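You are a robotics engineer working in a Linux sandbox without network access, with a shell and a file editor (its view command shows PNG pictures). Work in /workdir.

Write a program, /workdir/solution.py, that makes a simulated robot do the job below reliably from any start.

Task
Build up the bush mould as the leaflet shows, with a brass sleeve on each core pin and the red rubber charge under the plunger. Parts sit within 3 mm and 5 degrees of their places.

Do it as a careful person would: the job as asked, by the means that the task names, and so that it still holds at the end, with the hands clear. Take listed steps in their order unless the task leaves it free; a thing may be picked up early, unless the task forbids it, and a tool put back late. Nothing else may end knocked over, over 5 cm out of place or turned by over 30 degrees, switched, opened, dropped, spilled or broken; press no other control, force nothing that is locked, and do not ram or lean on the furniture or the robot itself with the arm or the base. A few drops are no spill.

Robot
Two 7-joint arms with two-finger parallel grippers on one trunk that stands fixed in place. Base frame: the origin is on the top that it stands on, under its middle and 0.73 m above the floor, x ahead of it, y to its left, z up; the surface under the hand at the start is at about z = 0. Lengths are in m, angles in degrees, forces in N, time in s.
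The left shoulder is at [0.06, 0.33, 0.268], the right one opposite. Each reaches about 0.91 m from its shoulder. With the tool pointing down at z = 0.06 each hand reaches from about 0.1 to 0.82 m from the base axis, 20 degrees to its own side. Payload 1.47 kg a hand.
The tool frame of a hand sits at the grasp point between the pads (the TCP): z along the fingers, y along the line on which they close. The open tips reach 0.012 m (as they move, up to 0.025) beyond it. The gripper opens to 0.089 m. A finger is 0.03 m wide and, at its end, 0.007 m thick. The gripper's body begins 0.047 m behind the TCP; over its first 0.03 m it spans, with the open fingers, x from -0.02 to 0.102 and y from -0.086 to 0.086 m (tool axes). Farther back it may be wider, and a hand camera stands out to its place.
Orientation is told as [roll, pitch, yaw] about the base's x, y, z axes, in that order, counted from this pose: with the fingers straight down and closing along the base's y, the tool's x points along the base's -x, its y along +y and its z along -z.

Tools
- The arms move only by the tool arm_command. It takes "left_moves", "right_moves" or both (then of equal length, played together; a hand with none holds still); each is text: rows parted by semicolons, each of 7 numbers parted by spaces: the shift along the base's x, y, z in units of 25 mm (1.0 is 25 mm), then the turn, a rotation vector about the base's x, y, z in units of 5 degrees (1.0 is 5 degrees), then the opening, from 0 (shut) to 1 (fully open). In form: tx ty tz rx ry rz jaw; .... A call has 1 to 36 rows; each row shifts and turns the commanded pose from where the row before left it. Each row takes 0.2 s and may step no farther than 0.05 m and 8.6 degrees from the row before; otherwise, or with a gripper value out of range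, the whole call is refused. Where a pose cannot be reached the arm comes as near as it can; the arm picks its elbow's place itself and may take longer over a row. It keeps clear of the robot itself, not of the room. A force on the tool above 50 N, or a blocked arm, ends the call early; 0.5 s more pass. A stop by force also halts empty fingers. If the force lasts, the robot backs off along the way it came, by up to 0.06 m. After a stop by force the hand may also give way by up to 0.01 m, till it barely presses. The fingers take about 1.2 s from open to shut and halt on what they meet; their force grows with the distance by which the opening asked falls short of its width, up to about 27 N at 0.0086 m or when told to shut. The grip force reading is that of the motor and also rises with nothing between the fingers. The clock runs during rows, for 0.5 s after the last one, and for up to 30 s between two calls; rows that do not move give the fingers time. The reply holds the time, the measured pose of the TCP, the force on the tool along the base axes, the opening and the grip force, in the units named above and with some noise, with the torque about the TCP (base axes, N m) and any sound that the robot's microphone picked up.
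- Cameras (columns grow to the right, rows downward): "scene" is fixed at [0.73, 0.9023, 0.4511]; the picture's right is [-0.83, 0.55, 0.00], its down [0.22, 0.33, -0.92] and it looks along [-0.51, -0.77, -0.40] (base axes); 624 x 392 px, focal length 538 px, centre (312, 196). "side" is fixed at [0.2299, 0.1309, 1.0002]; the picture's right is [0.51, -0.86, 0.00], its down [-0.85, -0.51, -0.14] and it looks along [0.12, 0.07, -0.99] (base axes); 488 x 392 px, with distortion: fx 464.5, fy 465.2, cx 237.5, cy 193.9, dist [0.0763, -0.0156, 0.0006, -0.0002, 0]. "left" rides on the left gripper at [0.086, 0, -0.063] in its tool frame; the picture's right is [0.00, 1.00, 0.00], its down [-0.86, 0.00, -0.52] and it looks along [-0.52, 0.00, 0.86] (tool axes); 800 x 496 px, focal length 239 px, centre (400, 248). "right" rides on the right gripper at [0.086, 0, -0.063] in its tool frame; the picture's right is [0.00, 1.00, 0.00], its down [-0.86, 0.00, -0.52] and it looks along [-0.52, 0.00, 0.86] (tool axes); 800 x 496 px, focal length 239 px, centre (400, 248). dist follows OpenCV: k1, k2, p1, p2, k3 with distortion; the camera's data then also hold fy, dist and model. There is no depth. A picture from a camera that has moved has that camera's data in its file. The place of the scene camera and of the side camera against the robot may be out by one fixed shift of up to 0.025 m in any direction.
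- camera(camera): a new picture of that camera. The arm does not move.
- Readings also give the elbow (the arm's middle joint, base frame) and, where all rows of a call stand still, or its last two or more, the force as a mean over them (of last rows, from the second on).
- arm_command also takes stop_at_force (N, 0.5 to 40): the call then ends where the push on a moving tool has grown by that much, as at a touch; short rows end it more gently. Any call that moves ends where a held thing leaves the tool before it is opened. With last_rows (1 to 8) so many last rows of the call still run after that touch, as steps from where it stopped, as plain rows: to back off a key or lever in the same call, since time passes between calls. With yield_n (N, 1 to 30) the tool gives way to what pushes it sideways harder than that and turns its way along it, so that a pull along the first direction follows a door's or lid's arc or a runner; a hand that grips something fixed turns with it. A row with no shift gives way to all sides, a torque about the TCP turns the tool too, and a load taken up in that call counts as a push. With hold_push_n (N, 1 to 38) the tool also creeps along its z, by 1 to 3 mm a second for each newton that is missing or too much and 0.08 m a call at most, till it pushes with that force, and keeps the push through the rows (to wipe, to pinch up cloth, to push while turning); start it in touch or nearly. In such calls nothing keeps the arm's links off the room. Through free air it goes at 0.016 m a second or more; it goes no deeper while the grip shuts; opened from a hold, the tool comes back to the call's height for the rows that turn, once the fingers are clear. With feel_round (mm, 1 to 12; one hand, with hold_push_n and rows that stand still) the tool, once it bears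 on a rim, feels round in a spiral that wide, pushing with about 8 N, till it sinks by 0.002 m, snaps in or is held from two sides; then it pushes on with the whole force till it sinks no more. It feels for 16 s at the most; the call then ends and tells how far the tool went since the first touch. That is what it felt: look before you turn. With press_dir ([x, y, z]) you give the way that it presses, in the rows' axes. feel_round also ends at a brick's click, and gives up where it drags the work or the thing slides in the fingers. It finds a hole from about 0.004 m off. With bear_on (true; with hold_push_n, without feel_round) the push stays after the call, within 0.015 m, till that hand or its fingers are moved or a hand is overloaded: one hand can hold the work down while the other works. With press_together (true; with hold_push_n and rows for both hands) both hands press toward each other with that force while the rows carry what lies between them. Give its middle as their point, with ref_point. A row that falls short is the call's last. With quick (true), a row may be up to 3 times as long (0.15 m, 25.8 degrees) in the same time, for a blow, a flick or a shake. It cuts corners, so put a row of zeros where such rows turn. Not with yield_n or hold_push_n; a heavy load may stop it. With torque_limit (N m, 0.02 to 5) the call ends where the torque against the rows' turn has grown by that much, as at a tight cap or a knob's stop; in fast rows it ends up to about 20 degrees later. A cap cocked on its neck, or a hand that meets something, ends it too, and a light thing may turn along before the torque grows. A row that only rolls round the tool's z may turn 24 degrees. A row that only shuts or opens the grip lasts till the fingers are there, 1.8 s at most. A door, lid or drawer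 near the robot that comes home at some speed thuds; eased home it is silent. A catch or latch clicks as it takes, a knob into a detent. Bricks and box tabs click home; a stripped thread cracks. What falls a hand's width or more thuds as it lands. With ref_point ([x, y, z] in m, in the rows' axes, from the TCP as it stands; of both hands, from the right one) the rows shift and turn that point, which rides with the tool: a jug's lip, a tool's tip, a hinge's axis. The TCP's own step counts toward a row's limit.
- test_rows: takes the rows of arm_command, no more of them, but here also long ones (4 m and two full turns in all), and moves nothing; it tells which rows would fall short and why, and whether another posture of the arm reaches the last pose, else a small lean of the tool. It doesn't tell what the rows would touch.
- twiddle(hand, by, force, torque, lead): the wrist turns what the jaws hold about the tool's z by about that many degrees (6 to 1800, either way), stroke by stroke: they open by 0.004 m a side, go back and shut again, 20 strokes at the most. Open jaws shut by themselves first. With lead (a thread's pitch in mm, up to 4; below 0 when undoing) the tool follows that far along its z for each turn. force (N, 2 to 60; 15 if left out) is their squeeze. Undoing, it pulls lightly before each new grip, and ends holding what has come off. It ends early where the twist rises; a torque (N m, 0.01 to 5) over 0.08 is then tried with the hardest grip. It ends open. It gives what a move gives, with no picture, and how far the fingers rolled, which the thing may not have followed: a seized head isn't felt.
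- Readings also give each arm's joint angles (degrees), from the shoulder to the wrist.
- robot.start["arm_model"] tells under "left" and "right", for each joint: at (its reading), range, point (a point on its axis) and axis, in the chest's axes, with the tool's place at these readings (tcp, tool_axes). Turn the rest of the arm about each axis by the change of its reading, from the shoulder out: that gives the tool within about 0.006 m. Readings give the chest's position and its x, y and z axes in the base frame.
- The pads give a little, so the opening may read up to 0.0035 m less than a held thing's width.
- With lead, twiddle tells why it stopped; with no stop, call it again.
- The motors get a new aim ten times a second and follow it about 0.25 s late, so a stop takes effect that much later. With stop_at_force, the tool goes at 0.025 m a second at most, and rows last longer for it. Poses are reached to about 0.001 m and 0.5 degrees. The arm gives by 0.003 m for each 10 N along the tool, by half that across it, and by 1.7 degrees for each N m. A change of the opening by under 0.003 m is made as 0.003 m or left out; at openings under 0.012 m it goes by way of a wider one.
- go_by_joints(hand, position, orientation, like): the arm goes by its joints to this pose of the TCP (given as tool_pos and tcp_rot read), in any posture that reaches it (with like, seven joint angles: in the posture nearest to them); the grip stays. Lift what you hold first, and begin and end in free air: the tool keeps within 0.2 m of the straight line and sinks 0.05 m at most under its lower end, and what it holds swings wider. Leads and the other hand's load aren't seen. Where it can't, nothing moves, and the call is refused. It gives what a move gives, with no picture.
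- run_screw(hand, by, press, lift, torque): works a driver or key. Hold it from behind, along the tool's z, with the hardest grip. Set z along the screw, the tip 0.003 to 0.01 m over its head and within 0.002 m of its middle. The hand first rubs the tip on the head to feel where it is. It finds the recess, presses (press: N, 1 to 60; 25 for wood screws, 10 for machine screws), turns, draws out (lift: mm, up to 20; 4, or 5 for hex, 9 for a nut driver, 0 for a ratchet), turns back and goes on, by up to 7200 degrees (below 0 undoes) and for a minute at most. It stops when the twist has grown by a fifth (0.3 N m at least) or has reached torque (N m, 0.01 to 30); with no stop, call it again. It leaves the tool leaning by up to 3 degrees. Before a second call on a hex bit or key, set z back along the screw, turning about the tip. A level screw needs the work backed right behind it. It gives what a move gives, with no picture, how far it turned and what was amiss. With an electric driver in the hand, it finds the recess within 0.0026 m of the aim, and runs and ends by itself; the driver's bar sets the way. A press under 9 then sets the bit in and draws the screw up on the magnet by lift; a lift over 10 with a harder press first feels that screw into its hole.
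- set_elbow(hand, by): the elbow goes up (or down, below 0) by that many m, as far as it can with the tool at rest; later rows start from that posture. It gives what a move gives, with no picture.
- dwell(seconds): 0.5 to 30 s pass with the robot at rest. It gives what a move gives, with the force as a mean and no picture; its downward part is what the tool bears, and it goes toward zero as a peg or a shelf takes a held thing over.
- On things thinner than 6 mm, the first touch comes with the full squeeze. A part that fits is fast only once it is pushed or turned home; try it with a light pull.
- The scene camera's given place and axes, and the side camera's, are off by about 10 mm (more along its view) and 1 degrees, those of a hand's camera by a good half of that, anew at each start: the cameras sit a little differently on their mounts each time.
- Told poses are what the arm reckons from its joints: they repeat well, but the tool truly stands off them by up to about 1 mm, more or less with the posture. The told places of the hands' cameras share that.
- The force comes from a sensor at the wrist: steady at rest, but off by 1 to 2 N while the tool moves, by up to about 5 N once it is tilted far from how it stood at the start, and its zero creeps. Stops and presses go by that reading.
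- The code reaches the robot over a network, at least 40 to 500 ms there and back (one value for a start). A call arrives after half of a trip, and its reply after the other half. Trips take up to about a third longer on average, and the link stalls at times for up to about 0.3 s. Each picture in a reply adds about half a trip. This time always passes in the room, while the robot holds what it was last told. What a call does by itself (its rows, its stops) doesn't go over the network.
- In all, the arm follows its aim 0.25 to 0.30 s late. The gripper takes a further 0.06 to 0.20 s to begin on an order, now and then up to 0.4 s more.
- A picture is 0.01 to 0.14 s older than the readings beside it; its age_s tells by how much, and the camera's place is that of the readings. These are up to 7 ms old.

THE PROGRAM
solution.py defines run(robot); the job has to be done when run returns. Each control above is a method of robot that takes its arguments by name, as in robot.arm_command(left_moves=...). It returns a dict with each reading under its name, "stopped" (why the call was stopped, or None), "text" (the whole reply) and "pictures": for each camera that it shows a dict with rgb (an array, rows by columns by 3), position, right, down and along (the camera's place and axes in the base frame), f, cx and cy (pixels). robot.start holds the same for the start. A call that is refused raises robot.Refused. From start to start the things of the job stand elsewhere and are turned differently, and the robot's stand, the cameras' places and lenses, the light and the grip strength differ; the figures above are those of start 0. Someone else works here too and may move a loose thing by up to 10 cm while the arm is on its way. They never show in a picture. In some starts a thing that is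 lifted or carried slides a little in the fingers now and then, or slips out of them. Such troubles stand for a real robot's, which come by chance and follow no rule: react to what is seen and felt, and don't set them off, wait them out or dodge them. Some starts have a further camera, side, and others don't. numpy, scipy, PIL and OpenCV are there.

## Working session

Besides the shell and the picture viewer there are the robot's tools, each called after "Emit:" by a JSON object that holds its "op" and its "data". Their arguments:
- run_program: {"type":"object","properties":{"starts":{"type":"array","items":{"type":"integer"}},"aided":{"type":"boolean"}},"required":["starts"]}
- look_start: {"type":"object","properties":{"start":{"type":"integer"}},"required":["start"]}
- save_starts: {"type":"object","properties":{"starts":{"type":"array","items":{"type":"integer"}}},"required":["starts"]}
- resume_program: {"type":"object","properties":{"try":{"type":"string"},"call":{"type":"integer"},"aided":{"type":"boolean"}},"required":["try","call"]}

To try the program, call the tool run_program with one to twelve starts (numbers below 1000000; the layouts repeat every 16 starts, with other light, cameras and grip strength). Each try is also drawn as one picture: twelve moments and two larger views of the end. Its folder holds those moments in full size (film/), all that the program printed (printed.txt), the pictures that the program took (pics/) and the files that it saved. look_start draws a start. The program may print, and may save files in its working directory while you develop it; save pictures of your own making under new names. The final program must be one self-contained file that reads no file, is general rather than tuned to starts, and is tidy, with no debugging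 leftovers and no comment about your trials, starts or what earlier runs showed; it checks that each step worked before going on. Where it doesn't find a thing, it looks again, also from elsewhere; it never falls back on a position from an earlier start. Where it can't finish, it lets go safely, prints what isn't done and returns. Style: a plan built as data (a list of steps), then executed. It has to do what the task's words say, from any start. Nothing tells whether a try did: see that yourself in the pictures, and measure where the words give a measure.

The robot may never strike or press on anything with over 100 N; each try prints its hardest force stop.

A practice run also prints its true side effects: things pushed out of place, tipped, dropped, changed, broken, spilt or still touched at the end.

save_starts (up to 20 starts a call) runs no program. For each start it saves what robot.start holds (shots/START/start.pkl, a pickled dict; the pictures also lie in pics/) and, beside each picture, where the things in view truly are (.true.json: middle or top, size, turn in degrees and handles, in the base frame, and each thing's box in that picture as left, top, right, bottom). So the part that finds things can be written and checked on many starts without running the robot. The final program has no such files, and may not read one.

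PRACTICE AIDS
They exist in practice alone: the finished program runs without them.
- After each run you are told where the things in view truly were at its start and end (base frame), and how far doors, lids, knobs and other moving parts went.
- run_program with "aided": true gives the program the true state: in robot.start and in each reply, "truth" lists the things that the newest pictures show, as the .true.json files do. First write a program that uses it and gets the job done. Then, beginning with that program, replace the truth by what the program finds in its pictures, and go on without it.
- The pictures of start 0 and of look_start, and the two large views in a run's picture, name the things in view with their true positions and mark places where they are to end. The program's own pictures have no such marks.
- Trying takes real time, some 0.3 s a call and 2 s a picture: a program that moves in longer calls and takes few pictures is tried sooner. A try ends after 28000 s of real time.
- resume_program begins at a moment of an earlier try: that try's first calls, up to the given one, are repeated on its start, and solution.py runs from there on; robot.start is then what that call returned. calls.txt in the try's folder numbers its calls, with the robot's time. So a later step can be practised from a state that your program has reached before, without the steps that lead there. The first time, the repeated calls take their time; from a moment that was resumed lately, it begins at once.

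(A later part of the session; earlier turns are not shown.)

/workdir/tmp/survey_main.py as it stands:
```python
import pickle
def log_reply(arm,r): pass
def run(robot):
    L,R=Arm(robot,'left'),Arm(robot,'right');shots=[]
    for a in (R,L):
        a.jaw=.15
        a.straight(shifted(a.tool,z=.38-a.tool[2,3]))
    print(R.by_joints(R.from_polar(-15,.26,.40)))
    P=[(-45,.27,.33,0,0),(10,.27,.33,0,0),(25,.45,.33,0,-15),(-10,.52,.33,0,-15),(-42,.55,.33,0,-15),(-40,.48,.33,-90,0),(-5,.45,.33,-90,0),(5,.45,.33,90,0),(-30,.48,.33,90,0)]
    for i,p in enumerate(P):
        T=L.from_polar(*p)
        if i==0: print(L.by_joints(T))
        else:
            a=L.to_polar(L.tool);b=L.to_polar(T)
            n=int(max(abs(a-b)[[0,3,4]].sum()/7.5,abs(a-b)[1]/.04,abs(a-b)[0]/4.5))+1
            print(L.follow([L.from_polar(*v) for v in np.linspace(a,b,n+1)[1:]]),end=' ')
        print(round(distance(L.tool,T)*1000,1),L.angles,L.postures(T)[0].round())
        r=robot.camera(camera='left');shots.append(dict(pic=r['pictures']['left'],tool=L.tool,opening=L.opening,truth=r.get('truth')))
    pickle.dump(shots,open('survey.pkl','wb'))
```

View /workdir/tmp/a.png

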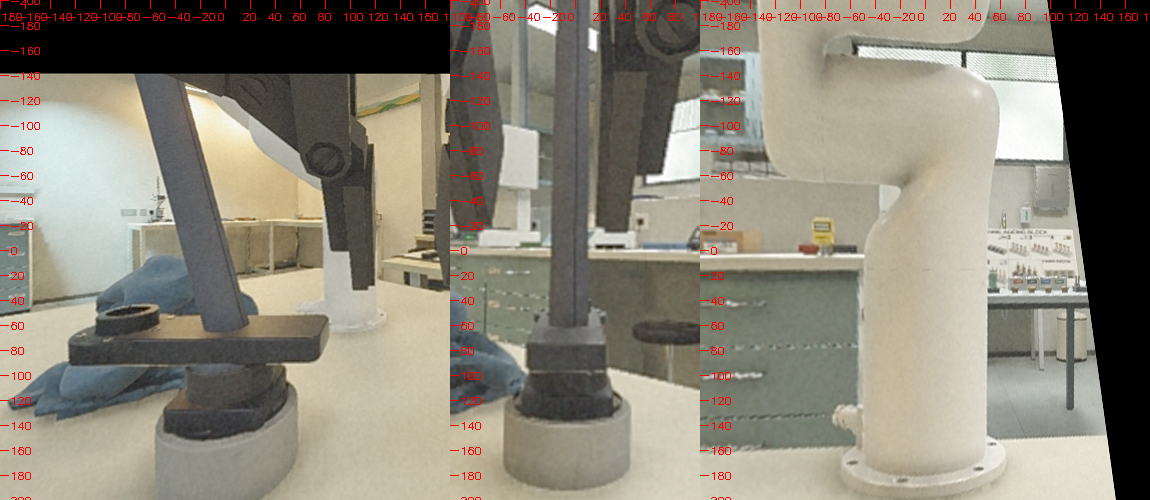

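Emit:
{"op": "run_program", "data": {"starts": [16,17,18,19,20,21,22,23], "aided": true}}

```text
start 16: the program ran to its end; ended at 38 s after 21 calls; force stops 0; side effects: none; picture: runs/005_start16/film.png
truly, at the start (base frame, m): mould base middle [0.283, 0.317, 0.014], turned 66.0 degrees; core pin middle [0.287, 0.056, 0.026], turned 120.0 degrees; core pin middle [0.251, 0.035, 0.026], turned 120.0 degrees; core pin middle [0.214, 0.014, 0.026], turned 120.0 degrees; guide pin middle [0.298, 0.009, 0.036], turned 120.0 degrees; guide pin middle [0.249, -0.019, 0.036], turned 120.0 degrees; brass sleeve middle [0.433, 0.223, 0.013], turned 47.0 degrees; brass sleeve middle [0.104, 0.004, 0.013], turned -117.0 degrees; brass sleeve middle [0.299, 0.124, 0.013], turned -163.0 degrees; cavity plate middle [0.463, 0.334, 0.013], turned -135.0 degrees; transfer pot middle [0.587, 0.29, 0.012], turned -134.0 degrees; rubber charge middle [0.485, 0.152, 0.006], turned -135.0 degrees; mould plunger middle [0.399, 0.461, 0.014], turned -176.0 degrees; rubber puck middle [0.548, 0.513, 0.006], turned 135.0 degrees; mould leaflet middle [0.564, -0.027, 0.133], turned -138.0 degrees; rubber puck middle [0.59, 0.47, 0.006], turned 135.0 degrees
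truly, at the end (base frame, m): mould base middle [0.283, 0.317, 0.014], turned 66.0 degrees; core pin middle [0.287, 0.056, 0.026], turned 120.0 degrees; core pin middle [0.251, 0.035, 0.026], turned 120.0 degrees; core pin middle [0.214, 0.014, 0.026], turned 120.0 degrees; guide pin middle [0.298, 0.009, 0.036], turned 120.0 degrees; guide pin middle [0.249, -0.019, 0.036], turned 120.0 degrees; brass sleeve middle [0.433, 0.223, 0.013], turned 47.0 degrees; brass sleeve middle [0.104, 0.004, 0.013], turned -117.0 degrees; brass sleeve middle [0.299, 0.124, 0.013], turned -163.0 degrees; cavity plate middle [0.463, 0.334, 0.013], turned -135.0 degrees; transfer pot middle [0.587, 0.29, 0.012], turned -134.0 degrees; rubber charge middle [0.485, 0.152, 0.006], turned -135.0 degrees; mould plunger middle [0.399, 0.461, 0.014], turned -176.0 degrees; mould leaflet middle [0.564, -0.027, 0.133], turned -138.0 degrees; pin block middle [0.262, 0.015, 0.009], turned -150.0 degrees
True
True
0.2 [ 43.3 -41.1   1.1 135.1   0.8  86.   -0.9] [[ 45. -41.   0. 135.   0.  86.  -0.]]
None 0.6 [ 16.5 -43.7 -17.6 134.6 -11.8  87.8  13.7] [[-10. -41.   0. 135.   0.  86.  -0.]]
None 1.0 [ 13.5 -21.2 -32.6 122.1 -14.9  61.8  11.8] [[-25. -18.   0. 123.   0.  60.  -0.]]
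None 0.3 [ 29.7  -4.3 -18.9 109.4  -2.   59.7   1.8] [[ 10.  -4.   0. 109.   0.  60.  -0.]]
None 0.5 [ 4.340e+01  1.700e+00 -1.400e+00  1.029e+02 -1.000e-01  6.030e+01
  2.000e-01] [[ 42.   2.   0. 103.   0.  61.  -0.]]
None 0.6 [ 39.5   0.5   0.4  99.5   0.2  80.4 -90.4] [[ 40.   0.   0. 100.   0.  80. -90.]]
None 0.8 [ 29.8  -6.4 -23.3 106.6  -2.7  79.1 -87.7] [[  5.  -6.   0. 107.   0.  79. -90.]]
None 0.9 [ 13.4  -5.7 -17.4 106.1  -1.6  79.5  91.2] [[ -5.  -6.   0. 107.   0.  79.  90.]]
None 1.0 [ 28.9  -0.2   1.2 100.3  -0.2  79.6  90.3] [[ 30.   0.   0. 100.   0.  80.  90.]]

start 17: the program ran to its end; ended at 37 s after 21 calls; force stops 0; side effects: none; picture: runs/005_start17/film.png
truly, at the start (base frame, m): mould base middle [0.349, 0.196, 0.014], turned -141.0 degrees; core pin middle [0.199, 0.117, 0.026], turned 102.0 degrees; core pin middle [0.158, 0.108, 0.026], turned 102.0 degrees; core pin middle [0.117, 0.099, 0.026], turned 102.0 degrees; guide pin middle [0.195, 0.069, 0.036], turned 102.0 degrees; guide pin middle [0.14, 0.057, 0.036], turned 102.0 degrees; brass sleeve middle [0.287, 0.45, 0.013], turned -164.0 degrees; brass sleeve middle [0.48, 0.167, 0.013], turned -115.0 degrees; brass sleeve middle [0.203, 0.218, 0.013], turned 176.0 degrees; cavity plate middle [0.485, 0.332, 0.013], turned -117.0 degrees; transfer pot middle [0.587, 0.292, 0.012], turned -138.0 degrees; rubber charge middle [0.201, 0.342, 0.006], turned -99.0 degrees; mould plunger middle [0.444, 0.476, 0.014], turned 104.0 degrees; mould leaflet middle [0.547, 0.002, 0.133], turned -144.0 degrees; pin block middle [0.163, 0.085, 0.009], turned -168.0 degrees; rubber puck middle [0.548, 0.513, 0.006], turned 135.0 degrees
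truly, at the end (base frame, m): mould base middle [0.349, 0.196, 0.014], turned -141.0 degrees; core pin middle [0.199, 0.117, 0.026], turned 102.0 degrees; core pin middle [0.158, 0.108, 0.026], turned 102.0 degrees; core pin middle [0.117, 0.099, 0.026], turned 102.0 degrees; guide pin middle [0.195, 0.069, 0.036], turned 102.0 degrees; guide pin middle [0.14, 0.057, 0.036], turned 102.0 degrees; brass sleeve middle [0.287, 0.45, 0.013], turned -164.0 degrees; brass sleeve middle [0.48, 0.167, 0.013], turned -115.0 degrees; brass sleeve middle [0.203, 0.218, 0.013], turned 176.0 degrees; cavity plate middle [0.485, 0.332, 0.013], turned -117.0 degrees; transfer pot middle [0.587, 0.292, 0.012], turned -138.0 degrees; rubber charge middle [0.201, 0.342, 0.006], turned -99.0 degrees; mould plunger middle [0.444, 0.476, 0.014], turned 104.0 degrees; mould leaflet middle [0.547, 0.002, 0.133], turned -144.0 degrees; pin block middle [0.163, 0.085, 0.009], turned -168.0 degrees
True
True
0.7 [ 43.6 -41.4   0.9 135.2   0.7  85.9  -0.8] [[ 45. -41.   0. 135.  -0.  86.   0.]]
None 1.0 [ 16.3 -43.4 -17.4 134.4 -11.6  87.9  14.1] [[-10. -41.   0. 135.  -0.  86.   0.]]
None 0.9 [ 13.8 -21.4 -32.9 122.4 -15.1  61.5  11.6] [[-25. -18.   0. 123.  -0.  60.   0.]]
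None 1.2 [ 30.   -4.3 -19.2 109.1  -1.8  59.8   1.4] [[ 10.  -4.   0. 109.  -0.  60.   0.]]
None 0.7 [ 43.7   1.8  -1.6 102.7  -0.3  60.6   0.3] [[ 42.   2.   0. 103.  -0.  61.   0.]]
None 0.8 [ 39.8   0.    0.3 100.2  -0.2  79.8 -90.1] [[ 40.   0.   0. 100.  -0.  80. -90.]]
None 1.4 [ 21.3  -5.7 -15.7 106.3  -1.1  79.4 -89. ] [[  5.  -6.   0. 107.  -0.  79. -90.]]
None 1.0 [  6.7  -5.7 -11.1 106.5  -0.9  79.4  90.8] [[ -5.  -6.   0. 106.  -0.  79.  90.]]
None 0.6 [23.   0.3  7.2 99.7 -0.3 80.  90. ] [[ 30.   0.   0. 100.  -0.  80.  90.]]

start 18: the program ran to its end; ended at 40 s after 21 calls; force stops 0; side effects: none; picture: runs/005_start18/film.png
truly, at the start (base frame, m): mould base middle [0.264, 0.358, 0.014], turned -41.0 degrees; core pin middle [0.377, 0.167, 0.026], turned 123.0 degrees; core pin middle [0.342, 0.144, 0.026], turned 123.0 degrees; core pin middle [0.306, 0.121, 0.026], turned 123.0 degrees; guide pin middle [0.39, 0.121, 0.036], turned 123.0 degrees; guide pin middle [0.344, 0.091, 0.036], turned 123.0 degrees; brass sleeve middle [0.429, 0.068, 0.013], turned -139.0 degrees; brass sleeve middle [0.313, 0.242, 0.013], turned 69.0 degrees; brass sleeve middle [0.264, 0.034, 0.013], turned -171.0 degrees; cavity plate middle [0.525, 0.447, 0.013], turned -100.0 degrees; transfer pot middle [0.58, 0.275, 0.012], turned 74.0 degrees; rubber charge middle [0.71, 0.38, 0.006], turned 4.0 degrees; mould plunger middle [0.387, 0.528, 0.014], turned -16.0 degrees; mould leaflet middle [0.631, 0.035, 0.133], turned -137.0 degrees; pin block middle [0.354, 0.125, 0.009], turned -147.0 degrees
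truly, at the end (base frame, m): mould base middle [0.264, 0.358, 0.014], turned -41.0 degrees; core pin middle [0.377, 0.167, 0.026], turned 123.0 degrees; core pin middle [0.342, 0.144, 0.026], turned 123.0 degrees; core pin middle [0.306, 0.121, 0.026], turned 123.0 degrees; guide pin middle [0.39, 0.121, 0.036], turned 123.0 degrees; guide pin middle [0.344, 0.091, 0.036], turned 123.0 degrees; brass sleeve middle [0.429, 0.068, 0.013], turned -139.0 degrees; brass sleeve middle [0.313, 0.242, 0.013], turned 69.0 degrees; brass sleeve middle [0.264, 0.034, 0.013], turned -171.0 degrees; cavity plate middle [0.525, 0.447, 0.013], turned -100.0 degrees; transfer pot middle [0.58, 0.275, 0.012], turned 74.0 degrees; rubber charge middle [0.71, 0.38, 0.006], turned 4.0 degrees; mould plunger middle [0.387, 0.528, 0.014], turned -16.0 degrees; mould leaflet middle [0.631, 0.035, 0.133], turned -137.0 degrees; pin block middle [0.354, 0.125, 0.009], turned -147.0 degrees
True
True
0.7 [ 43.4 -41.3   1.1 135.3   0.7  85.9  -0.8] [[ 45. -41.   0. 135.   0.  86.  -0.]]
None 1.0 [ 16.2 -43.6 -17.4 134.6 -11.6  87.7  14. ] [[-10. -41.   0. 135.   0.  86.  -0.]]
None 0.7 [ 13.5 -21.2 -32.7 121.9 -14.8  61.9  11.4] [[-25. -18.   0. 123.   0.  60.  -0.]]
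None 0.9 [ 29.7  -4.4 -18.9 109.5  -2.   59.5   1.4] [[ 10.  -4.   0. 109.   0.  60.  -0.]]
None 0.5 [ 4.330e+01  1.800e+00 -1.300e+00  1.026e+02 -1.000e-01  6.060e+01
  0.000e+00] [[ 42.   2.   0. 103.   0.  61.  -0.]]
None 0.6 [ 39.4   0.1   0.5 100.    0.2  79.9 -90.2] [[ 40.   0.   0. 100.   0.  80. -90.]]
None 0.5 [ 29.6  -6.2 -23.2 106.5  -2.4  79.3 -87.8] [[  5.  -6.   0. 107.   0.  79. -90.]]
None 0.6 [ 13.3  -6.2 -17.3 106.8  -1.5  79.   91.4] [[ -5.  -6.   0. 107.   0.  79.  90.]]
None 1.6 [28.9  0.3  1.4 99.6 -0.4 80.1 90.3] [[ 30.   0.   0. 100.   0.  80.  90.]]

start 19: the program ran to its end; ended at 39 s after 21 calls; force stops 0; side effects: none; picture: runs/005_start19/film.png
truly, at the start (base frame, m): mould base middle [0.482, 0.206, 0.014], turned -140.0 degrees; core pin middle [0.417, 0.063, 0.026], turned 86.0 degrees; core pin middle [0.375, 0.066, 0.026], turned 86.0 degrees; core pin middle [0.333, 0.069, 0.026], turned 86.0 degrees; guide pin middle [0.4, 0.018, 0.036], turned 86.0 degrees; guide pin middle [0.344, 0.022, 0.036], turned 86.0 degrees; brass sleeve middle [0.355, 0.134, 0.013], turned -12.0 degrees; brass sleeve middle [0.226, 0.074, 0.013], turned -95.0 degrees; brass sleeve middle [0.292, 0.154, 0.013], turned -74.0 degrees; cavity plate middle [0.67, 0.201, 0.013], turned -93.0 degrees; transfer pot middle [0.618, -0.097, 0.012], turned -5.0 degrees; rubber charge middle [0.475, -0.062, 0.006], turned 140.0 degrees; mould plunger middle [0.546, 0.041, 0.014], turned -1.0 degrees; pin block middle [0.374, 0.043, 0.009], turned 176.0 degrees; mould leaflet middle [0.59, -0.279, 0.133], turned -179.0 degrees
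truly, at the end (base frame, m): mould base middle [0.482, 0.206, 0.014], turned -140.0 degrees; core pin middle [0.417, 0.063, 0.026], turned 86.0 degrees; core pin middle [0.375, 0.066, 0.026], turned 86.0 degrees; core pin middle [0.333, 0.069, 0.026], turned 86.0 degrees; guide pin middle [0.4, 0.018, 0.036], turned 86.0 degrees; guide pin middle [0.344, 0.022, 0.036], turned 86.0 degrees; brass sleeve middle [0.355, 0.134, 0.013], turned -12.0 degrees; brass sleeve middle [0.226, 0.074, 0.013], turned -95.0 degrees; brass sleeve middle [0.292, 0.154, 0.013], turned -74.0 degrees; cavity plate middle [0.67, 0.201, 0.013], turned -93.0 degrees; transfer pot middle [0.618, -0.097, 0.012], turned -5.0 degrees; rubber charge middle [0.475, -0.062, 0.006], turned 140.0 degrees; mould plunger middle [0.546, 0.041, 0.014], turned -1.0 degrees; pin block middle [0.374, 0.043, 0.009], turned 176.0 degrees; mould leaflet middle [0.59, -0.279, 0.133], turned -179.0 degrees
True
True
0.3 [ 43.  -41.2   1.4 135.2   0.9  85.9  -1. ] [[ 45. -41.   0. 135.  -0.  86.  -0.]]
None 0.9 [ 17.  -43.9 -17.9 134.6 -12.   87.9  14.2] [[-10. -41.   0. 135.  -0.  86.  -0.]]
None 0.6 [ 12.7 -20.9 -32.  122.1 -14.5  61.6  11.5] [[-25. -18.   0. 123.  -0.  60.  -0.]]
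None 1.1 [ 28.9  -4.3 -18.  109.2  -2.2  59.9   1.7] [[ 10.  -4.   0. 109.  -0.  60.  -0.]]
None 0.8 [ 4.260e+01  1.600e+00 -7.000e-01  1.031e+02  1.000e-01  6.010e+01
  1.000e-01] [[ 42.   2.   0. 103.  -0.  61.  -0.]]
None 1.8 [ 3.880e+01  1.000e-01  1.200e+00  1.002e+02  0.000e+00  7.990e+01
 -9.040e+01] [[ 40.   0.   0. 100.  -0.  80. -90.]]
None 1.1 [ 20.5  -5.7 -14.7 106.1  -1.2  79.6 -88.7] [[  5.  -6.   0. 107.  -0.  79. -90.]]
None 1.7 [  6.2  -5.6 -10.6 106.1  -0.5  79.5  90.6] [[ -5.  -6.   0. 107.  -0.  79.  90.]]
None 1.4 [ 22.5   0.    7.8 100.2  -0.4  79.8  90.5] [[ 30.   0.   0. 100.  -0.  80.  90.]]

start 20: the program ran to its end; ended at 45 s after 21 calls; force stops 0; side effects: none; picture: runs/005_start20/film.png
truly, at the start (base frame, m): mould base middle [0.255, 0.27, 0.014], turned 2.0 degrees; core pin middle [0.392, 0.206, 0.026], turned 125.0 degrees; core pin middle [0.358, 0.182, 0.026], turned 125.0 degrees; core pin middle [0.324, 0.158, 0.026], turned 125.0 degrees; guide pin middle [0.407, 0.16, 0.036], turned 125.0 degrees; guide pin middle [0.361, 0.128, 0.036], turned 125.0 degrees; brass sleeve middle [0.382, 0.458, 0.013], turned -141.0 degrees; brass sleeve middle [0.529, 0.311, 0.013], turned -57.0 degrees; brass sleeve middle [0.334, 0.408, 0.013], turned 176.0 degrees; cavity plate middle [0.47, 0.367, 0.013], turned -144.0 degrees; transfer pot middle [0.608, 0.3, 0.012], turned 47.0 degrees; rubber charge middle [0.529, 0.175, 0.006], turned -171.0 degrees; mould plunger middle [0.487, 0.578, 0.014], turned 170.0 degrees; mould leaflet middle [0.658, 0.063, 0.133], turned -140.0 degrees; pin block middle [0.371, 0.163, 0.009], turned -145.0 degrees; rubber puck middle [0.619, 0.583, 0.006], turned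 135.0 degrees
truly, at the end (base frame, m): mould base middle [0.255, 0.27, 0.014], turned 2.0 degrees; core pin middle [0.392, 0.206, 0.026], turned 125.0 degrees; core pin middle [0.358, 0.182, 0.026], turned 125.0 degrees; core pin middle [0.324, 0.158, 0.026], turned 125.0 degrees; guide pin middle [0.407, 0.16, 0.036], turned 125.0 degrees; guide pin middle [0.361, 0.128, 0.036], turned 125.0 degrees; brass sleeve middle [0.382, 0.458, 0.013], turned -141.0 degrees; brass sleeve middle [0.529, 0.311, 0.013], turned -57.0 degrees; brass sleeve middle [0.334, 0.408, 0.013], turned 176.0 degrees; cavity plate middle [0.47, 0.367, 0.013], turned -144.0 degrees; transfer pot middle [0.608, 0.3, 0.012], turned 47.0 degrees; rubber charge middle [0.529, 0.175, 0.006], turned -171.0 degrees; mould plunger middle [0.487, 0.578, 0.014], turned 170.0 degrees; mould leaflet middle [0.658, 0.063, 0.133], turned -140.0 degrees; pin block middle [0.371, 0.163, 0.009], turned -145.0 degrees
True
True
0.3 [ 43.5 -41.1   1.  135.1   0.7  85.9  -0.8] [[ 45. -41.   0. 135.   0.  86.   0.]]
None 0.6 [ 16.2 -43.8 -17.2 134.7 -11.7  87.8  13.9] [[-10. -41.   0. 135.   0.  86.   0.]]
None 0.4 [ 13.5 -21.2 -32.7 122.2 -14.7  61.6  11.6] [[-25. -18.   0. 123.  -0.  60.   0.]]
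None 1.3 [ 29.8  -4.  -18.8 108.8  -2.2  60.    2. ] [[ 10.  -4.   0. 109.  -0.  60.   0.]]
None 2.2 [ 43.2   1.7  -1.5 102.9   0.4  60.5  -0.5] [[ 42.   2.   0. 103.  -0.  61.   0.]]
None 1.6 [ 39.5   0.3   0.4  99.6   0.4  80.2 -90.3] [[ 40.   0.   0. 100.  -0.  80. -90.]]
None 0.5 [ 29.4  -6.1 -23.  106.3  -2.3  79.4 -88. ] [[  5.  -6.   0. 107.   0.  79. -90.]]
None 0.6 [ 13.2  -5.7 -17.3 106.1  -1.3  79.6  91.2] [[ -5.  -6.   0. 107.   0.  79.  90.]]
None 0.5 [ 28.7   0.2   1.3 100.    0.   79.8  90.1] [[ 30.   0.   0. 100.  -0.  80.  90.]]

start 21: the program ran to its end; ended at 38 s after 21 calls; force stops 0; side effects: none; picture: runs/005_start21/film.png
truly, at the start (base frame, m): mould base middle [0.59, 0.115, 0.014], turned 10.0 degrees; core pin middle [0.286, 0.027, 0.026], turned 115.0 degrees; core pin middle [0.247, 0.009, 0.026], turned 115.0 degrees; core pin middle [0.209, -0.008, 0.026], turned 115.0 degrees; guide pin middle [0.292, -0.021, 0.036], turned 115.0 degrees; guide pin middle [0.241, -0.044, 0.036], turned 115.0 degrees; brass sleeve middle [0.214, 0.187, 0.013], turned 106.0 degrees; brass sleeve middle [0.334, -0.139, 0.013], turned -67.0 degrees; brass sleeve middle [0.528, 0.21, 0.013], turned 169.0 degrees; cavity plate middle [0.444, -0.026, 0.013], turned 18.0 degrees; transfer pot middle [0.733, -0.064, 0.012], turned -85.0 degrees; rubber charge middle [0.401, 0.095, 0.006], turned -58.0 degrees; mould plunger middle [0.611, -0.012, 0.014], turned 44.0 degrees; mould leaflet middle [0.578, -0.268, 0.133], turned 177.0 degrees; pin block middle [0.257, -0.012, 0.009], turned -155.0 degrees
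truly, at the end (base frame, m): mould base middle [0.59, 0.115, 0.014], turned 10.0 degrees; core pin middle [0.286, 0.027, 0.026], turned 115.0 degrees; core pin middle [0.247, 0.009, 0.026], turned 115.0 degrees; core pin middle [0.209, -0.008, 0.026], turned 115.0 degrees; guide pin middle [0.292, -0.021, 0.036], turned 115.0 degrees; guide pin middle [0.241, -0.044, 0.036], turned 115.0 degrees; brass sleeve middle [0.214, 0.187, 0.013], turned 106.0 degrees; brass sleeve middle [0.334, -0.139, 0.013], turned -67.0 degrees; brass sleeve middle [0.528, 0.21, 0.013], turned 169.0 degrees; cavity plate middle [0.444, -0.026, 0.013], turned 18.0 degrees; transfer pot middle [0.733, -0.064, 0.012], turned -85.0 degrees; rubber charge middle [0.401, 0.095, 0.006], turned -58.0 degrees; mould plunger middle [0.611, -0.012, 0.014], turned 44.0 degrees; pin block middle [0.257, -0.012, 0.009], turned -155.0 degrees; mould leaflet middle [0.578, -0.268, 0.133], turned 177.0 degrees
True
True
0.6 [ 4.470e+01 -4.100e+01  2.000e-01  1.351e+02  1.000e-01  8.610e+01
 -1.000e-01] [[ 45. -41.   0. 135.   0.  86.  -0.]]
None 0.6 [ 16.2 -44.3 -17.3 135.1 -11.9  87.4  14. ] [[-10. -41.   0. 135.   0.  86.  -0.]]
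None 0.5 [ 13.7 -21.  -32.8 121.8 -14.8  62.   11.6] [[-25. -18.   0. 123.   0.  60.  -0.]]
None 1.0 [ 29.8  -4.3 -19.2 109.3  -1.8  59.8   1.2] [[ 10.  -4.   0. 109.   0.  60.  -0.]]
None 0.5 [ 43.4   1.8  -1.6 102.8   0.2  60.3  -0.4] [[ 42.   2.   0. 103.   0.  61.  -0.]]
None 0.1 [ 39.5   0.    0.4 100.1   0.2  79.8 -90. ] [[ 40.   0.   0. 100.   0.  80. -90.]]
None 1.1 [ 30.4  -6.2 -23.8 106.4  -2.6  79.4 -87.5] [[  5.  -6.   0. 107.   0.  79. -90.]]
None 1.1 [ 13.8  -6.  -18.  106.6  -1.5  79.   91. ] [[ -5.  -6.   0. 107.   0.  79.  90.]]
None 0.9 [ 29.4   0.1   0.8 100.   -0.5  80.1  90.5] [[ 30.   0.   0. 100.   0.  80.  90.]]

start 22: the program ran to its end; ended at 36 s after 21 calls; force stops 0; side effects: none; picture: runs/005_start22/film.png
truly, at the start (base frame, m): mould base middle [0.579, 0.043, 0.014], turned 89.0 degrees; core pin middle [0.405, 0.08, 0.026], turned 103.0 degrees; core pin middle [0.364, 0.071, 0.026], turned 103.0 degrees; core pin middle [0.323, 0.062, 0.026], turned 103.0 degrees; guide pin middle [0.402, 0.032, 0.036], turned 103.0 degrees; guide pin middle [0.347, 0.02, 0.036], turned 103.0 degrees; brass sleeve middle [0.589, -0.089, 0.013], turned 141.0 degrees; brass sleeve middle [0.479, -0.053, 0.013], turned -138.0 degrees; brass sleeve middle [0.334, 0.138, 0.013], turned -31.0 degrees; cavity plate middle [0.736, 0.078, 0.013], turned 175.0 degrees; transfer pot middle [0.748, -0.027, 0.012], turned 168.0 degrees; rubber charge middle [0.712, 0.273, 0.006], turned -107.0 degrees; mould plunger middle [0.57, 0.251, 0.014], turned 26.0 degrees; mould leaflet middle [0.673, -0.22, 0.133], turned -178.0 degrees; pin block middle [0.369, 0.048, 0.009], turned -167.0 degrees
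truly, at the end (base frame, m): mould base middle [0.579, 0.043, 0.014], turned 89.0 degrees; core pin middle [0.405, 0.08, 0.026], turned 103.0 degrees; core pin middle [0.364, 0.071, 0.026], turned 103.0 degrees; core pin middle [0.323, 0.062, 0.026], turned 103.0 degrees; guide pin middle [0.402, 0.032, 0.036], turned 103.0 degrees; guide pin middle [0.347, 0.02, 0.036], turned 103.0 degrees; brass sleeve middle [0.589, -0.089, 0.013], turned 141.0 degrees; brass sleeve middle [0.479, -0.053, 0.013], turned -138.0 degrees; brass sleeve middle [0.334, 0.138, 0.013], turned -31.0 degrees; cavity plate middle [0.736, 0.078, 0.013], turned 175.0 degrees; transfer pot middle [0.748, -0.027, 0.012], turned 168.0 degrees; rubber charge middle [0.712, 0.273, 0.006], turned -107.0 degrees; mould plunger middle [0.57, 0.251, 0.014], turned 26.0 degrees; pin block middle [0.369, 0.048, 0.009], turned -167.0 degrees; mould leaflet middle [0.673, -0.22, 0.133], turned -178.0 degrees
True
True
0.7 [ 44.5 -41.    0.3 135.1   0.3  86.   -0.3] [[ 45. -41.   0. 135.  -0.  86.  -0.]]
None 0.9 [ 16.1 -43.8 -17.1 134.7 -11.8  88.   13.8] [[-10. -41.   0. 135.  -0.  86.  -0.]]
None 0.7 [ 13.1 -21.3 -32.2 122.5 -15.   61.2  11.6] [[-25. -18.   0. 123.  -0.  60.  -0.]]
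None 0.8 [ 29.4  -4.2 -18.6 109.1  -1.8  59.9   1.6] [[ 10.  -4.   0. 109.  -0.  60.  -0.]]
None 0.8 [ 43.    1.7  -1.2 102.9   0.6  60.5  -0.6] [[ 42.   2.   0. 103.  -0.  61.  -0.]]
None 1.2 [ 39.3   0.2   0.7 100.2   0.   79.7 -90. ] [[ 40.   0.   0. 100.  -0.  80. -90.]]
None 1.4 [ 21.1  -5.9 -15.  106.5  -1.5  79.2 -88.6] [[  5.  -6.   0. 107.  -0.  79. -90.]]
None 3.0 [  6.1  -5.7 -10.8 106.2  -1.   79.6  90.8] [[ -5.  -6.   0. 107.  -0.  79.  90.]]
None 0.7 [ 22.5   0.2   7.7 100.1  -0.3  79.8  90.3] [[ 30.   0.   0. 100.  -0.  80.  90.]]

start 23: the program ran to its end; ended at 38 s after 21 calls; force stops 0; side effects: none; picture: runs/005_start23/film.png
truly, at the start (base frame, m): mould base middle [0.509, -0.027, 0.014], turned 99.0 degrees; core pin middle [0.407, -0.043, 0.026], turned 93.0 degrees; core pin middle [0.365, -0.046, 0.026], turned 93.0 degrees; core pin middle [0.323, -0.048, 0.026], turned 93.0 degrees; guide pin middle [0.396, -0.09, 0.036], turned 93.0 degrees; guide pin middle [0.34, -0.093, 0.036], turned 93.0 degrees; brass sleeve middle [0.633, -0.1, 0.013], turned 68.0 degrees; brass sleeve middle [0.328, 0.083, 0.013], turned -50.0 degrees; brass sleeve middle [0.429, 0.116, 0.013], turned 17.0 degrees; cavity plate middle [0.73, 0.029, 0.013], turned -174.0 degrees; transfer pot middle [0.771, -0.065, 0.012], turned 179.0 degrees; rubber charge middle [0.582, 0.237, 0.006], turned -157.0 degrees; mould plunger middle [0.665, 0.13, 0.014], turned 30.0 degrees; pin block middle [0.366, -0.069, 0.009], turned -177.0 degrees; mould leaflet middle [0.64, -0.27, 0.133], turned 178.0 degrees
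truly, at the end (base frame, m): mould base middle [0.509, -0.027, 0.014], turned 99.0 degrees; core pin middle [0.407, -0.043, 0.026], turned 93.0 degrees; core pin middle [0.365, -0.046, 0.026], turned 93.0 degrees; core pin middle [0.323, -0.048, 0.026], turned 93.0 degrees; guide pin middle [0.396, -0.09, 0.036], turned 93.0 degrees; guide pin middle [0.34, -0.093, 0.036], turned 93.0 degrees; brass sleeve middle [0.633, -0.1, 0.013], turned 68.0 degrees; brass sleeve middle [0.328, 0.083, 0.013], turned -50.0 degrees; brass sleeve middle [0.429, 0.116, 0.013], turned 17.0 degrees; cavity plate middle [0.73, 0.029, 0.013], turned -174.0 degrees; transfer pot middle [0.771, -0.065, 0.012], turned 179.0 degrees; rubber charge middle [0.582, 0.237, 0.006], turned -157.0 degrees; mould plunger middle [0.665, 0.13, 0.014], turned 30.0 degrees; pin block middle [0.366, -0.069, 0.009], turned -177.0 degrees
True
True
0.3 [ 43.5 -41.3   0.9 135.2   0.7  85.9  -1. ] [[ 45. -41.   0. 135.  -0.  86.  -0.]]
None 0.3 [ 16.4 -43.6 -17.4 134.6 -11.6  87.9  14.5] [[-10. -41.   0. 135.  -0.  86.  -0.]]
None 0.3 [ 13.6 -21.2 -32.7 122.1 -15.   61.7  11.4] [[-25. -18.   0. 123.  -0.  60.  -0.]]
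None 0.4 [ 29.8  -4.3 -19.1 109.4  -1.6  59.5   1.3] [[ 10.  -4.   0. 109.  -0.  60.  -0.]]
None 0.7 [ 43.5   1.8  -1.4 102.8  -0.3  60.3   0.3] [[ 42.   2.   0. 103.  -0.  61.  -0.]]
None 0.6 [ 39.7   0.3   0.5  99.8  -0.2  80.1 -89.9] [[ 40.   0.   0. 100.  -0.  80. -90.]]
None 0.4 [ 29.3  -6.3 -23.1 106.5  -2.1  79.3 -88.2] [[  5.  -6.   0. 107.  -0.  79. -90.]]
None 0.4 [ 13.   -5.9 -17.  106.4  -1.5  79.3  91.3] [[ -5.  -6.   0. 107.  -0.  79.  90.]]
None 0.8 [28.5  0.3  1.4 99.8 -0.1 80.  90.2] [[ 30.   0.   0. 100.  -0.  80.  90.]]
```

```bash
cd /workdir; sed -i 's/^import pickle$/import pickle\ndef print(*a,**k): pass/' tmp/survey_main.py; cat src/a_geometry.py src/c_arm.py tmp/survey_main.py > solution.py; python3 -c "
from PIL import Image
import pickle
S=pickle.load(open('runs/005_start22/survey.pkl','rb'))
W=Image.new('RGB',(640*3,397*3))
for k,s in enumerate(S):
    W.paste(Image.fromarray(s['pic']['rgb']).resize((640,397),Image.LANCZOS),(640*(k%3),397*(k//3)))
W.save('tmp/a.png')
"
```

```text
(no output)
```

Emit:
{"op": "run_program", "data": {"starts": [24,25,26,27,28,29,30,31], "aided": true}}

```text
start 24: the program ran to its end; ended at 35 s after 21 calls; force stops 0; side effects: none; picture: runs/006_start24/film.png
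truly, at the start (base frame, m): mould base middle [0.384, 0.418, 0.014], turned 68.0 degrees; core pin middle [0.266, 0.237, 0.026], turned 120.0 degrees; core pin middle [0.229, 0.216, 0.026], turned 120.0 degrees; core pin middle [0.193, 0.194, 0.026], turned 120.0 degrees; guide pin middle [0.277, 0.19, 0.036], turned 120.0 degrees; guide pin middle [0.228, 0.162, 0.036], turned 120.0 degrees; brass sleeve middle [0.334, 0.113, 0.013], turned -42.0 degrees; brass sleeve middle [0.447, 0.266, 0.013], turned 105.0 degrees; brass sleeve middle [0.444, 0.315, 0.013], turned -42.0 degrees; cavity plate middle [0.537, 0.398, 0.013], turned -132.0 degrees; transfer pot middle [0.671, 0.358, 0.012], turned 79.0 degrees; rubber charge middle [0.536, 0.17, 0.006], turned 39.0 degrees; mould plunger middle [0.377, 0.598, 0.014], turned 61.0 degrees; mould leaflet middle [0.674, 0.065, 0.133], turned -134.0 degrees; pin block middle [0.241, 0.196, 0.009], turned -150.0 degrees; rubber puck middle [0.619, 0.583, 0.006], turned 135.0 degrees
truly, at the end (base frame, m): mould base middle [0.384, 0.418, 0.014], turned 68.0 degrees; core pin middle [0.266, 0.237, 0.026], turned 120.0 degrees; core pin middle [0.229, 0.216, 0.026], turned 120.0 degrees; core pin middle [0.193, 0.194, 0.026], turned 120.0 degrees; guide pin middle [0.277, 0.19, 0.036], turned 120.0 degrees; guide pin middle [0.228, 0.162, 0.036], turned 120.0 degrees; brass sleeve middle [0.334, 0.113, 0.013], turned -42.0 degrees; brass sleeve middle [0.447, 0.266, 0.013], turned 105.0 degrees; brass sleeve middle [0.444, 0.315, 0.013], turned -42.0 degrees; cavity plate middle [0.537, 0.398, 0.013], turned -132.0 degrees; transfer pot middle [0.671, 0.358, 0.012], turned 79.0 degrees; rubber charge middle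 [0.536, 0.17, 0.006], turned 39.0 degrees; mould plunger middle [0.377, 0.598, 0.014], turned 61.0 degrees; mould leaflet middle [0.674, 0.065, 0.133], turned -134.0 degrees; pin block middle [0.241, 0.196, 0.009], turned -150.0 degrees

start 25: the program ran to its end; ended at 37 s after 21 calls; force stops 0; side effects: none; picture: runs/006_start25/film.png
truly, at the start (base frame, m): mould base middle [0.494, 0.26, 0.014], turned -141.0 degrees; core pin middle [0.361, 0.172, 0.026], turned 105.0 degrees; core pin middle [0.32, 0.161, 0.026], turned 105.0 degrees; core pin middle [0.28, 0.15, 0.026], turned 105.0 degrees; guide pin middle [0.359, 0.124, 0.036], turned 105.0 degrees; guide pin middle [0.305, 0.109, 0.036], turned 105.0 degrees; brass sleeve middle [0.436, 0.33, 0.013], turned -2.0 degrees; brass sleeve middle [0.33, 0.292, 0.013], turned 159.0 degrees; brass sleeve middle [0.176, 0.037, 0.013], turned -18.0 degrees; cavity plate middle [0.539, 0.514, 0.013], turned 129.0 degrees; transfer pot middle [0.587, 0.211, 0.012], turned 43.0 degrees; rubber charge middle [0.195, 0.305, 0.006], turned 55.0 degrees; mould plunger middle [0.392, 0.451, 0.014], turned 122.0 degrees; mould leaflet middle [0.595, -0.017, 0.133], turned -135.0 degrees; pin block middle [0.326, 0.139, 0.009], turned -165.0 degrees; rubber puck middle [0.619, 0.583, 0.006], turned 135.0 degrees
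truly, at the end (base frame, m): mould base middle [0.494, 0.26, 0.014], turned -141.0 degrees; core pin middle [0.361, 0.172, 0.026], turned 105.0 degrees; core pin middle [0.32, 0.161, 0.026], turned 105.0 degrees; core pin middle [0.28, 0.15, 0.026], turned 105.0 degrees; guide pin middle [0.359, 0.124, 0.036], turned 105.0 degrees; guide pin middle [0.305, 0.109, 0.036], turned 105.0 degrees; brass sleeve middle [0.436, 0.33, 0.013], turned -2.0 degrees; brass sleeve middle [0.33, 0.292, 0.013], turned 159.0 degrees; brass sleeve middle [0.176, 0.037, 0.013], turned -18.0 degrees; cavity plate middle [0.539, 0.514, 0.013], turned 129.0 degrees; transfer pot middle [0.587, 0.211, 0.012], turned 43.0 degrees; rubber charge middle [0.195, 0.305, 0.006], turned 55.0 degrees; mould plunger middle [0.392, 0.451, 0.014], turned 122.0 degrees; mould leaflet middle [0.595, -0.017, 0.133], turned -135.0 degrees; pin block middle [0.326, 0.139, 0.009], turned -165.0 degrees

start 26: the program ran to its end; ended at 35 s after 21 calls; force stops 0; side effects: none; picture: runs/006_start26/film.png
truly, at the start (base frame, m): mould base middle [0.329, 0.233, 0.014], turned -134.0 degrees; core pin middle [0.256, 0.057, 0.026], turned 112.0 degrees; core pin middle [0.216, 0.041, 0.026], turned 112.0 degrees; core pin middle [0.177, 0.026, 0.026], turned 112.0 degrees; guide pin middle [0.259, 0.009, 0.036], turned 112.0 degrees; guide pin middle [0.207, -0.012, 0.036], turned 112.0 degrees; brass sleeve middle [0.255, 0.272, 0.013], turned -47.0 degrees; brass sleeve middle [0.419, 0.325, 0.013], turned 16.0 degrees; brass sleeve middle [0.388, 0.127, 0.013], turned 32.0 degrees; cavity plate middle [0.252, 0.447, 0.013], turned 66.0 degrees; transfer pot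 middle [0.59, 0.28, 0.012], turned 67.0 degrees; rubber charge middle [0.446, 0.19, 0.006], turned 117.0 degrees; mould plunger middle [0.486, 0.41, 0.014], turned 30.0 degrees; mould leaflet middle [0.583, 0.001, 0.133], turned -139.0 degrees; rubber puck middle [0.548, 0.513, 0.006], turned 135.0 degrees; rubber puck middle [0.59, 0.47, 0.006], turned 135.0 degrees
truly, at the end (base frame, m): mould base middle [0.329, 0.233, 0.014], turned -134.0 degrees; core pin middle [0.256, 0.057, 0.026], turned 112.0 degrees; core pin middle [0.216, 0.041, 0.026], turned 112.0 degrees; core pin middle [0.177, 0.026, 0.026], turned 112.0 degrees; guide pin middle [0.259, 0.009, 0.036], turned 112.0 degrees; guide pin middle [0.207, -0.012, 0.036], turned 112.0 degrees; brass sleeve middle [0.255, 0.272, 0.013], turned -47.0 degrees; brass sleeve middle [0.419, 0.325, 0.013], turned 16.0 degrees; brass sleeve middle [0.388, 0.127, 0.013], turned 32.0 degrees; cavity plate middle [0.252, 0.447, 0.013], turned 66.0 degrees; transfer pot middle [0.59, 0.28, 0.012], turned 67.0 degrees; rubber charge middle [0.446, 0.19, 0.006], turned 117.0 degrees; mould plunger middle [0.486, 0.41, 0.014], turned 30.0 degrees; mould leaflet middle [0.583, 0.001, 0.133], turned -139.0 degrees; pin block middle [0.225, 0.02, 0.009], turned -158.0 degrees

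start 27: the program ran to its end; ended at 39 s after 21 calls; force stops 0; side effects: none; picture: runs/006_start27/film.png
truly, at the start (base frame, m): mould base middle [0.38, 0.252, 0.014], turned 29.0 degrees; core pin middle [0.311, 0.128, 0.026], turned 131.0 degrees; core pin middle [0.279, 0.101, 0.026], turned 131.0 degrees; core pin middle [0.248, 0.073, 0.026], turned 131.0 degrees; guide pin middle [0.331, 0.084, 0.036], turned 131.0 degrees; guide pin middle [0.288, 0.047, 0.036], turned 131.0 degrees; brass sleeve middle [0.489, 0.185, 0.013], turned -124.0 degrees; brass sleeve middle [0.095, 0.155, 0.013], turned -171.0 degrees; brass sleeve middle [0.422, 0.072, 0.013], turned -64.0 degrees; cavity plate middle [0.54, 0.393, 0.013], turned -127.0 degrees; transfer pot middle [0.615, 0.273, 0.012], turned -126.0 degrees; rubber charge middle [0.355, 0.377, 0.006], turned -163.0 degrees; mould plunger middle [0.433, 0.538, 0.014], turned -108.0 degrees; mould leaflet middle [0.657, 0.055, 0.133], turned -133.0 degrees; pin block middle [0.295, 0.083, 0.009], turned -139.0 degrees; rubber puck middle [0.583, 0.548, 0.006], turned 135.0 degrees
truly, at the end (base frame, m): mould base middle [0.38, 0.252, 0.014], turned 29.0 degrees; core pin middle [0.311, 0.128, 0.026], turned 131.0 degrees; core pin middle [0.279, 0.101, 0.026], turned 131.0 degrees; core pin middle [0.248, 0.073, 0.026], turned 131.0 degrees; guide pin middle [0.331, 0.084, 0.036], turned 131.0 degrees; guide pin middle [0.288, 0.047, 0.036], turned 131.0 degrees; brass sleeve middle [0.489, 0.185, 0.013], turned -124.0 degrees; brass sleeve middle [0.095, 0.155, 0.013], turned -171.0 degrees; brass sleeve middle [0.422, 0.072, 0.013], turned -64.0 degrees; cavity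 plate middle [0.54, 0.393, 0.013], turned -127.0 degrees; transfer pot middle [0.615, 0.273, 0.012], turned -126.0 degrees; rubber charge middle [0.355, 0.377, 0.006], turned -163.0 degrees; mould plunger middle [0.433, 0.538, 0.014], turned -108.0 degrees; mould leaflet middle [0.657, 0.055, 0.133], turned -133.0 degrees; pin block middle [0.295, 0.083, 0.009], turned -139.0 degrees

start 28: the program ran to its end; ended at 48 s after 21 calls; force stops 0; side effects: none; picture: runs/006_start28/film.png
truly, at the start (base frame, m): mould base middle [0.469, 0.18, 0.014], turned 143.0 degrees; core pin middle [0.3, 0.041, 0.026], turned 156.0 degrees; core pin middle [0.283, 0.003, 0.026], turned 156.0 degrees; core pin middle [0.265, -0.036, 0.026], turned 156.0 degrees; guide pin middle [0.336, 0.009, 0.036], turned 156.0 degrees; guide pin middle [0.313, -0.042, 0.036], turned 156.0 degrees; brass sleeve middle [0.135, 0.187, 0.013], turned -1.0 degrees; brass sleeve middle [0.366, 0.244, 0.013], turned 149.0 degrees; brass sleeve middle [0.341, 0.216, 0.013], turned 130.0 degrees; cavity plate middle [0.509, 0.379, 0.013], turned -109.0 degrees; transfer pot middle [0.613, 0.296, 0.012], turned -151.0 degrees; rubber charge middle [0.187, 0.306, 0.006], turned -33.0 degrees; mould plunger middle [0.257, 0.166, 0.014], turned -33.0 degrees; mould leaflet middle [0.609, 0.001, 0.133], turned -136.0 degrees; pin block middle [0.304, -0.007, 0.009], turned -114.0 degrees; rubber puck middle [0.548, 0.513, 0.006], turned 135.0 degrees
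truly, at the end (base frame, m): mould base middle [0.469, 0.18, 0.014], turned 143.0 degrees; core pin middle [0.3, 0.041, 0.026], turned 156.0 degrees; core pin middle [0.283, 0.003, 0.026], turned 156.0 degrees; core pin middle [0.265, -0.036, 0.026], turned 156.0 degrees; guide pin middle [0.336, 0.009, 0.036], turned 156.0 degrees; guide pin middle [0.313, -0.042, 0.036], turned 156.0 degrees; brass sleeve middle [0.135, 0.187, 0.013], turned -1.0 degrees; brass sleeve middle [0.366, 0.244, 0.013], turned 149.0 degrees; brass sleeve middle [0.341, 0.216, 0.013], turned 130.0 degrees; cavity plate middle [0.509, 0.379, 0.013], turned -109.0 degrees; transfer pot middle [0.613, 0.296, 0.012], turned -151.0 degrees; rubber charge middle [0.187, 0.306, 0.006], turned -33.0 degrees; mould plunger middle [0.257, 0.166, 0.014], turned -33.0 degrees; mould leaflet middle [0.609, 0.001, 0.133], turned -136.0 degrees; pin block middle [0.304, -0.007, 0.009], turned -114.0 degrees

start 29: the program ran to its end; ended at 36 s after 21 calls; force stops 0; side effects: none; picture: runs/006_start29/film.png
truly, at the start (base frame, m): mould base middle [0.554, -0.016, 0.014], turned -31.0 degrees; core pin middle [0.398, 0.074, 0.026], turned 95.0 degrees; core pin middle [0.356, 0.07, 0.026], turned 95.0 degrees; core pin middle [0.315, 0.066, 0.026], turned 95.0 degrees; guide pin middle [0.389, 0.027, 0.036], turned 95.0 degrees; guide pin middle [0.333, 0.022, 0.036], turned 95.0 degrees; brass sleeve middle [0.356, -0.035, 0.013], turned -144.0 degrees; brass sleeve middle [0.56, 0.157, 0.013], turned 17.0 degrees; brass sleeve middle [0.444, 0.169, 0.013], turned -159.0 degrees; cavity plate middle [0.607, 0.25, 0.013], turned 20.0 degrees; transfer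 pot middle [0.771, -0.017, 0.012], turned -19.0 degrees; rubber charge middle [0.425, 0.225, 0.006], turned 29.0 degrees; mould plunger middle [0.808, 0.194, 0.014], turned -95.0 degrees; pin block middle [0.359, 0.047, 0.009], turned -175.0 degrees; mould leaflet middle [0.636, -0.237, 0.133], turned -179.0 degrees
truly, at the end (base frame, m): mould base middle [0.554, -0.016, 0.014], turned -31.0 degrees; core pin middle [0.398, 0.074, 0.026], turned 95.0 degrees; core pin middle [0.356, 0.07, 0.026], turned 95.0 degrees; core pin middle [0.315, 0.066, 0.026], turned 95.0 degrees; guide pin middle [0.389, 0.027, 0.036], turned 95.0 degrees; guide pin middle [0.333, 0.022, 0.036], turned 95.0 degrees; brass sleeve middle [0.356, -0.035, 0.013], turned -144.0 degrees; brass sleeve middle [0.56, 0.157, 0.013], turned 17.0 degrees; brass sleeve middle [0.444, 0.169, 0.013], turned -159.0 degrees; cavity plate middle [0.607, 0.25, 0.013], turned 20.0 degrees; transfer pot middle [0.771, -0.017, 0.012], turned -19.0 degrees; rubber charge middle [0.425, 0.225, 0.006], turned 29.0 degrees; mould plunger middle [0.808, 0.194, 0.014], turned -95.0 degrees; pin block middle [0.359, 0.047, 0.009], turned -175.0 degrees; mould leaflet middle [0.636, -0.237, 0.133], turned -179.0 degrees

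start 30: the program ran to its end; ended at 36 s after 21 calls; force stops 0; side effects: none; picture: runs/006_start30/film.png
truly, at the start (base frame, m): mould base middle [0.375, 0.206, 0.014], turned 28.0 degrees; core pin middle [0.263, 0.096, 0.026], turned 138.0 degrees; core pin middle [0.235, 0.065, 0.026], turned 138.0 degrees; core pin middle [0.207, 0.033, 0.026], turned 138.0 degrees; guide pin middle [0.288, 0.055, 0.036], turned 138.0 degrees; guide pin middle [0.251, 0.013, 0.036], turned 138.0 degrees; brass sleeve middle [0.371, -0.01, 0.013], turned 96.0 degrees; brass sleeve middle [0.255, 0.35, 0.013], turned -66.0 degrees; brass sleeve middle [0.196, 0.175, 0.013], turned 128.0 degrees; cavity plate middle [0.556, 0.31, 0.013], turned 134.0 degrees; transfer pot middle [0.445, 0.101, 0.012], turned -130.0 degrees; rubber charge middle [0.163, 0.255, 0.006], turned 67.0 degrees; mould plunger middle [0.365, 0.46, 0.014], turned -18.0 degrees; rubber puck middle [0.548, 0.513, 0.006], turned 135.0 degrees; mould leaflet middle [0.563, -0.012, 0.133], turned -133.0 degrees; rubber puck middle [0.59, 0.47, 0.006], turned 135.0 degrees
truly, at the end (base frame, m): mould base middle [0.375, 0.206, 0.014], turned 28.0 degrees; core pin middle [0.263, 0.096, 0.026], turned 138.0 degrees; core pin middle [0.235, 0.065, 0.026], turned 138.0 degrees; core pin middle [0.207, 0.033, 0.026], turned 138.0 degrees; guide pin middle [0.288, 0.055, 0.036], turned 138.0 degrees; guide pin middle [0.251, 0.013, 0.036], turned 138.0 degrees; brass sleeve middle [0.371, -0.01, 0.013], turned 96.0 degrees; brass sleeve middle [0.255, 0.35, 0.013], turned -66.0 degrees; brass sleeve middle [0.196, 0.175, 0.013], turned 128.0 degrees; cavity plate middle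 [0.556, 0.31, 0.013], turned 134.0 degrees; transfer pot middle [0.445, 0.101, 0.012], turned -130.0 degrees; rubber charge middle [0.163, 0.255, 0.006], turned 67.0 degrees; mould plunger middle [0.365, 0.46, 0.014], turned -18.0 degrees; mould leaflet middle [0.563, -0.012, 0.133], turned -133.0 degrees; pin block middle [0.253, 0.05, 0.009], turned -132.0 degrees

start 31: the program ran to its end; ended at 40 s after 21 calls; force stops 0; side effects: none; picture: runs/006_start31/film.png
truly, at the start (base frame, m): mould base middle [0.541, 0.151, 0.014], turned 21.0 degrees; core pin middle [0.529, 0.013, 0.026], turned 91.0 degrees; core pin middle [0.487, 0.012, 0.026], turned 91.0 degrees; core pin middle [0.445, 0.011, 0.026], turned 91.0 degrees; guide pin middle [0.516, -0.033, 0.036], turned 91.0 degrees; guide pin middle [0.46, -0.035, 0.036], turned 91.0 degrees; brass sleeve middle [0.594, -0.06, 0.013], turned 82.0 degrees; brass sleeve middle [0.312, 0.016, 0.013], turned -114.0 degrees; brass sleeve middle [0.402, -0.113, 0.013], turned 113.0 degrees; cavity plate middle [0.721, -0.008, 0.013], turned 180.0 degrees; transfer pot middle [0.735, -0.102, 0.012], turned -1.0 degrees; rubber charge middle [0.347, 0.194, 0.006], turned 43.0 degrees; mould plunger middle [0.733, 0.075, 0.014], turned 157.0 degrees; mould leaflet middle [0.645, -0.255, 0.133], turned 178.0 degrees; pin block middle [0.487, -0.011, 0.009], turned -179.0 degrees
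truly, at the end (base frame, m): mould base middle [0.541, 0.151, 0.014], turned 21.0 degrees; core pin middle [0.529, 0.013, 0.026], turned 91.0 degrees; core pin middle [0.487, 0.012, 0.026], turned 91.0 degrees; core pin middle [0.445, 0.011, 0.026], turned 91.0 degrees; guide pin middle [0.516, -0.033, 0.036], turned 91.0 degrees; guide pin middle [0.46, -0.035, 0.036], turned 91.0 degrees; brass sleeve middle [0.594, -0.06, 0.013], turned 82.0 degrees; brass sleeve middle [0.312, 0.016, 0.013], turned -114.0 degrees; brass sleeve middle [0.402, -0.113, 0.013], turned 113.0 degrees; cavity plate middle [0.721, -0.008, 0.013], turned 180.0 degrees; transfer pot middle [0.735, -0.102, 0.012], turned -1.0 degrees; rubber charge middle [0.347, 0.194, 0.006], turned 43.0 degrees; mould plunger middle [0.733, 0.075, 0.014], turned 157.0 degrees; pin block middle [0.487, -0.011, 0.009], turned -179.0 degrees
```

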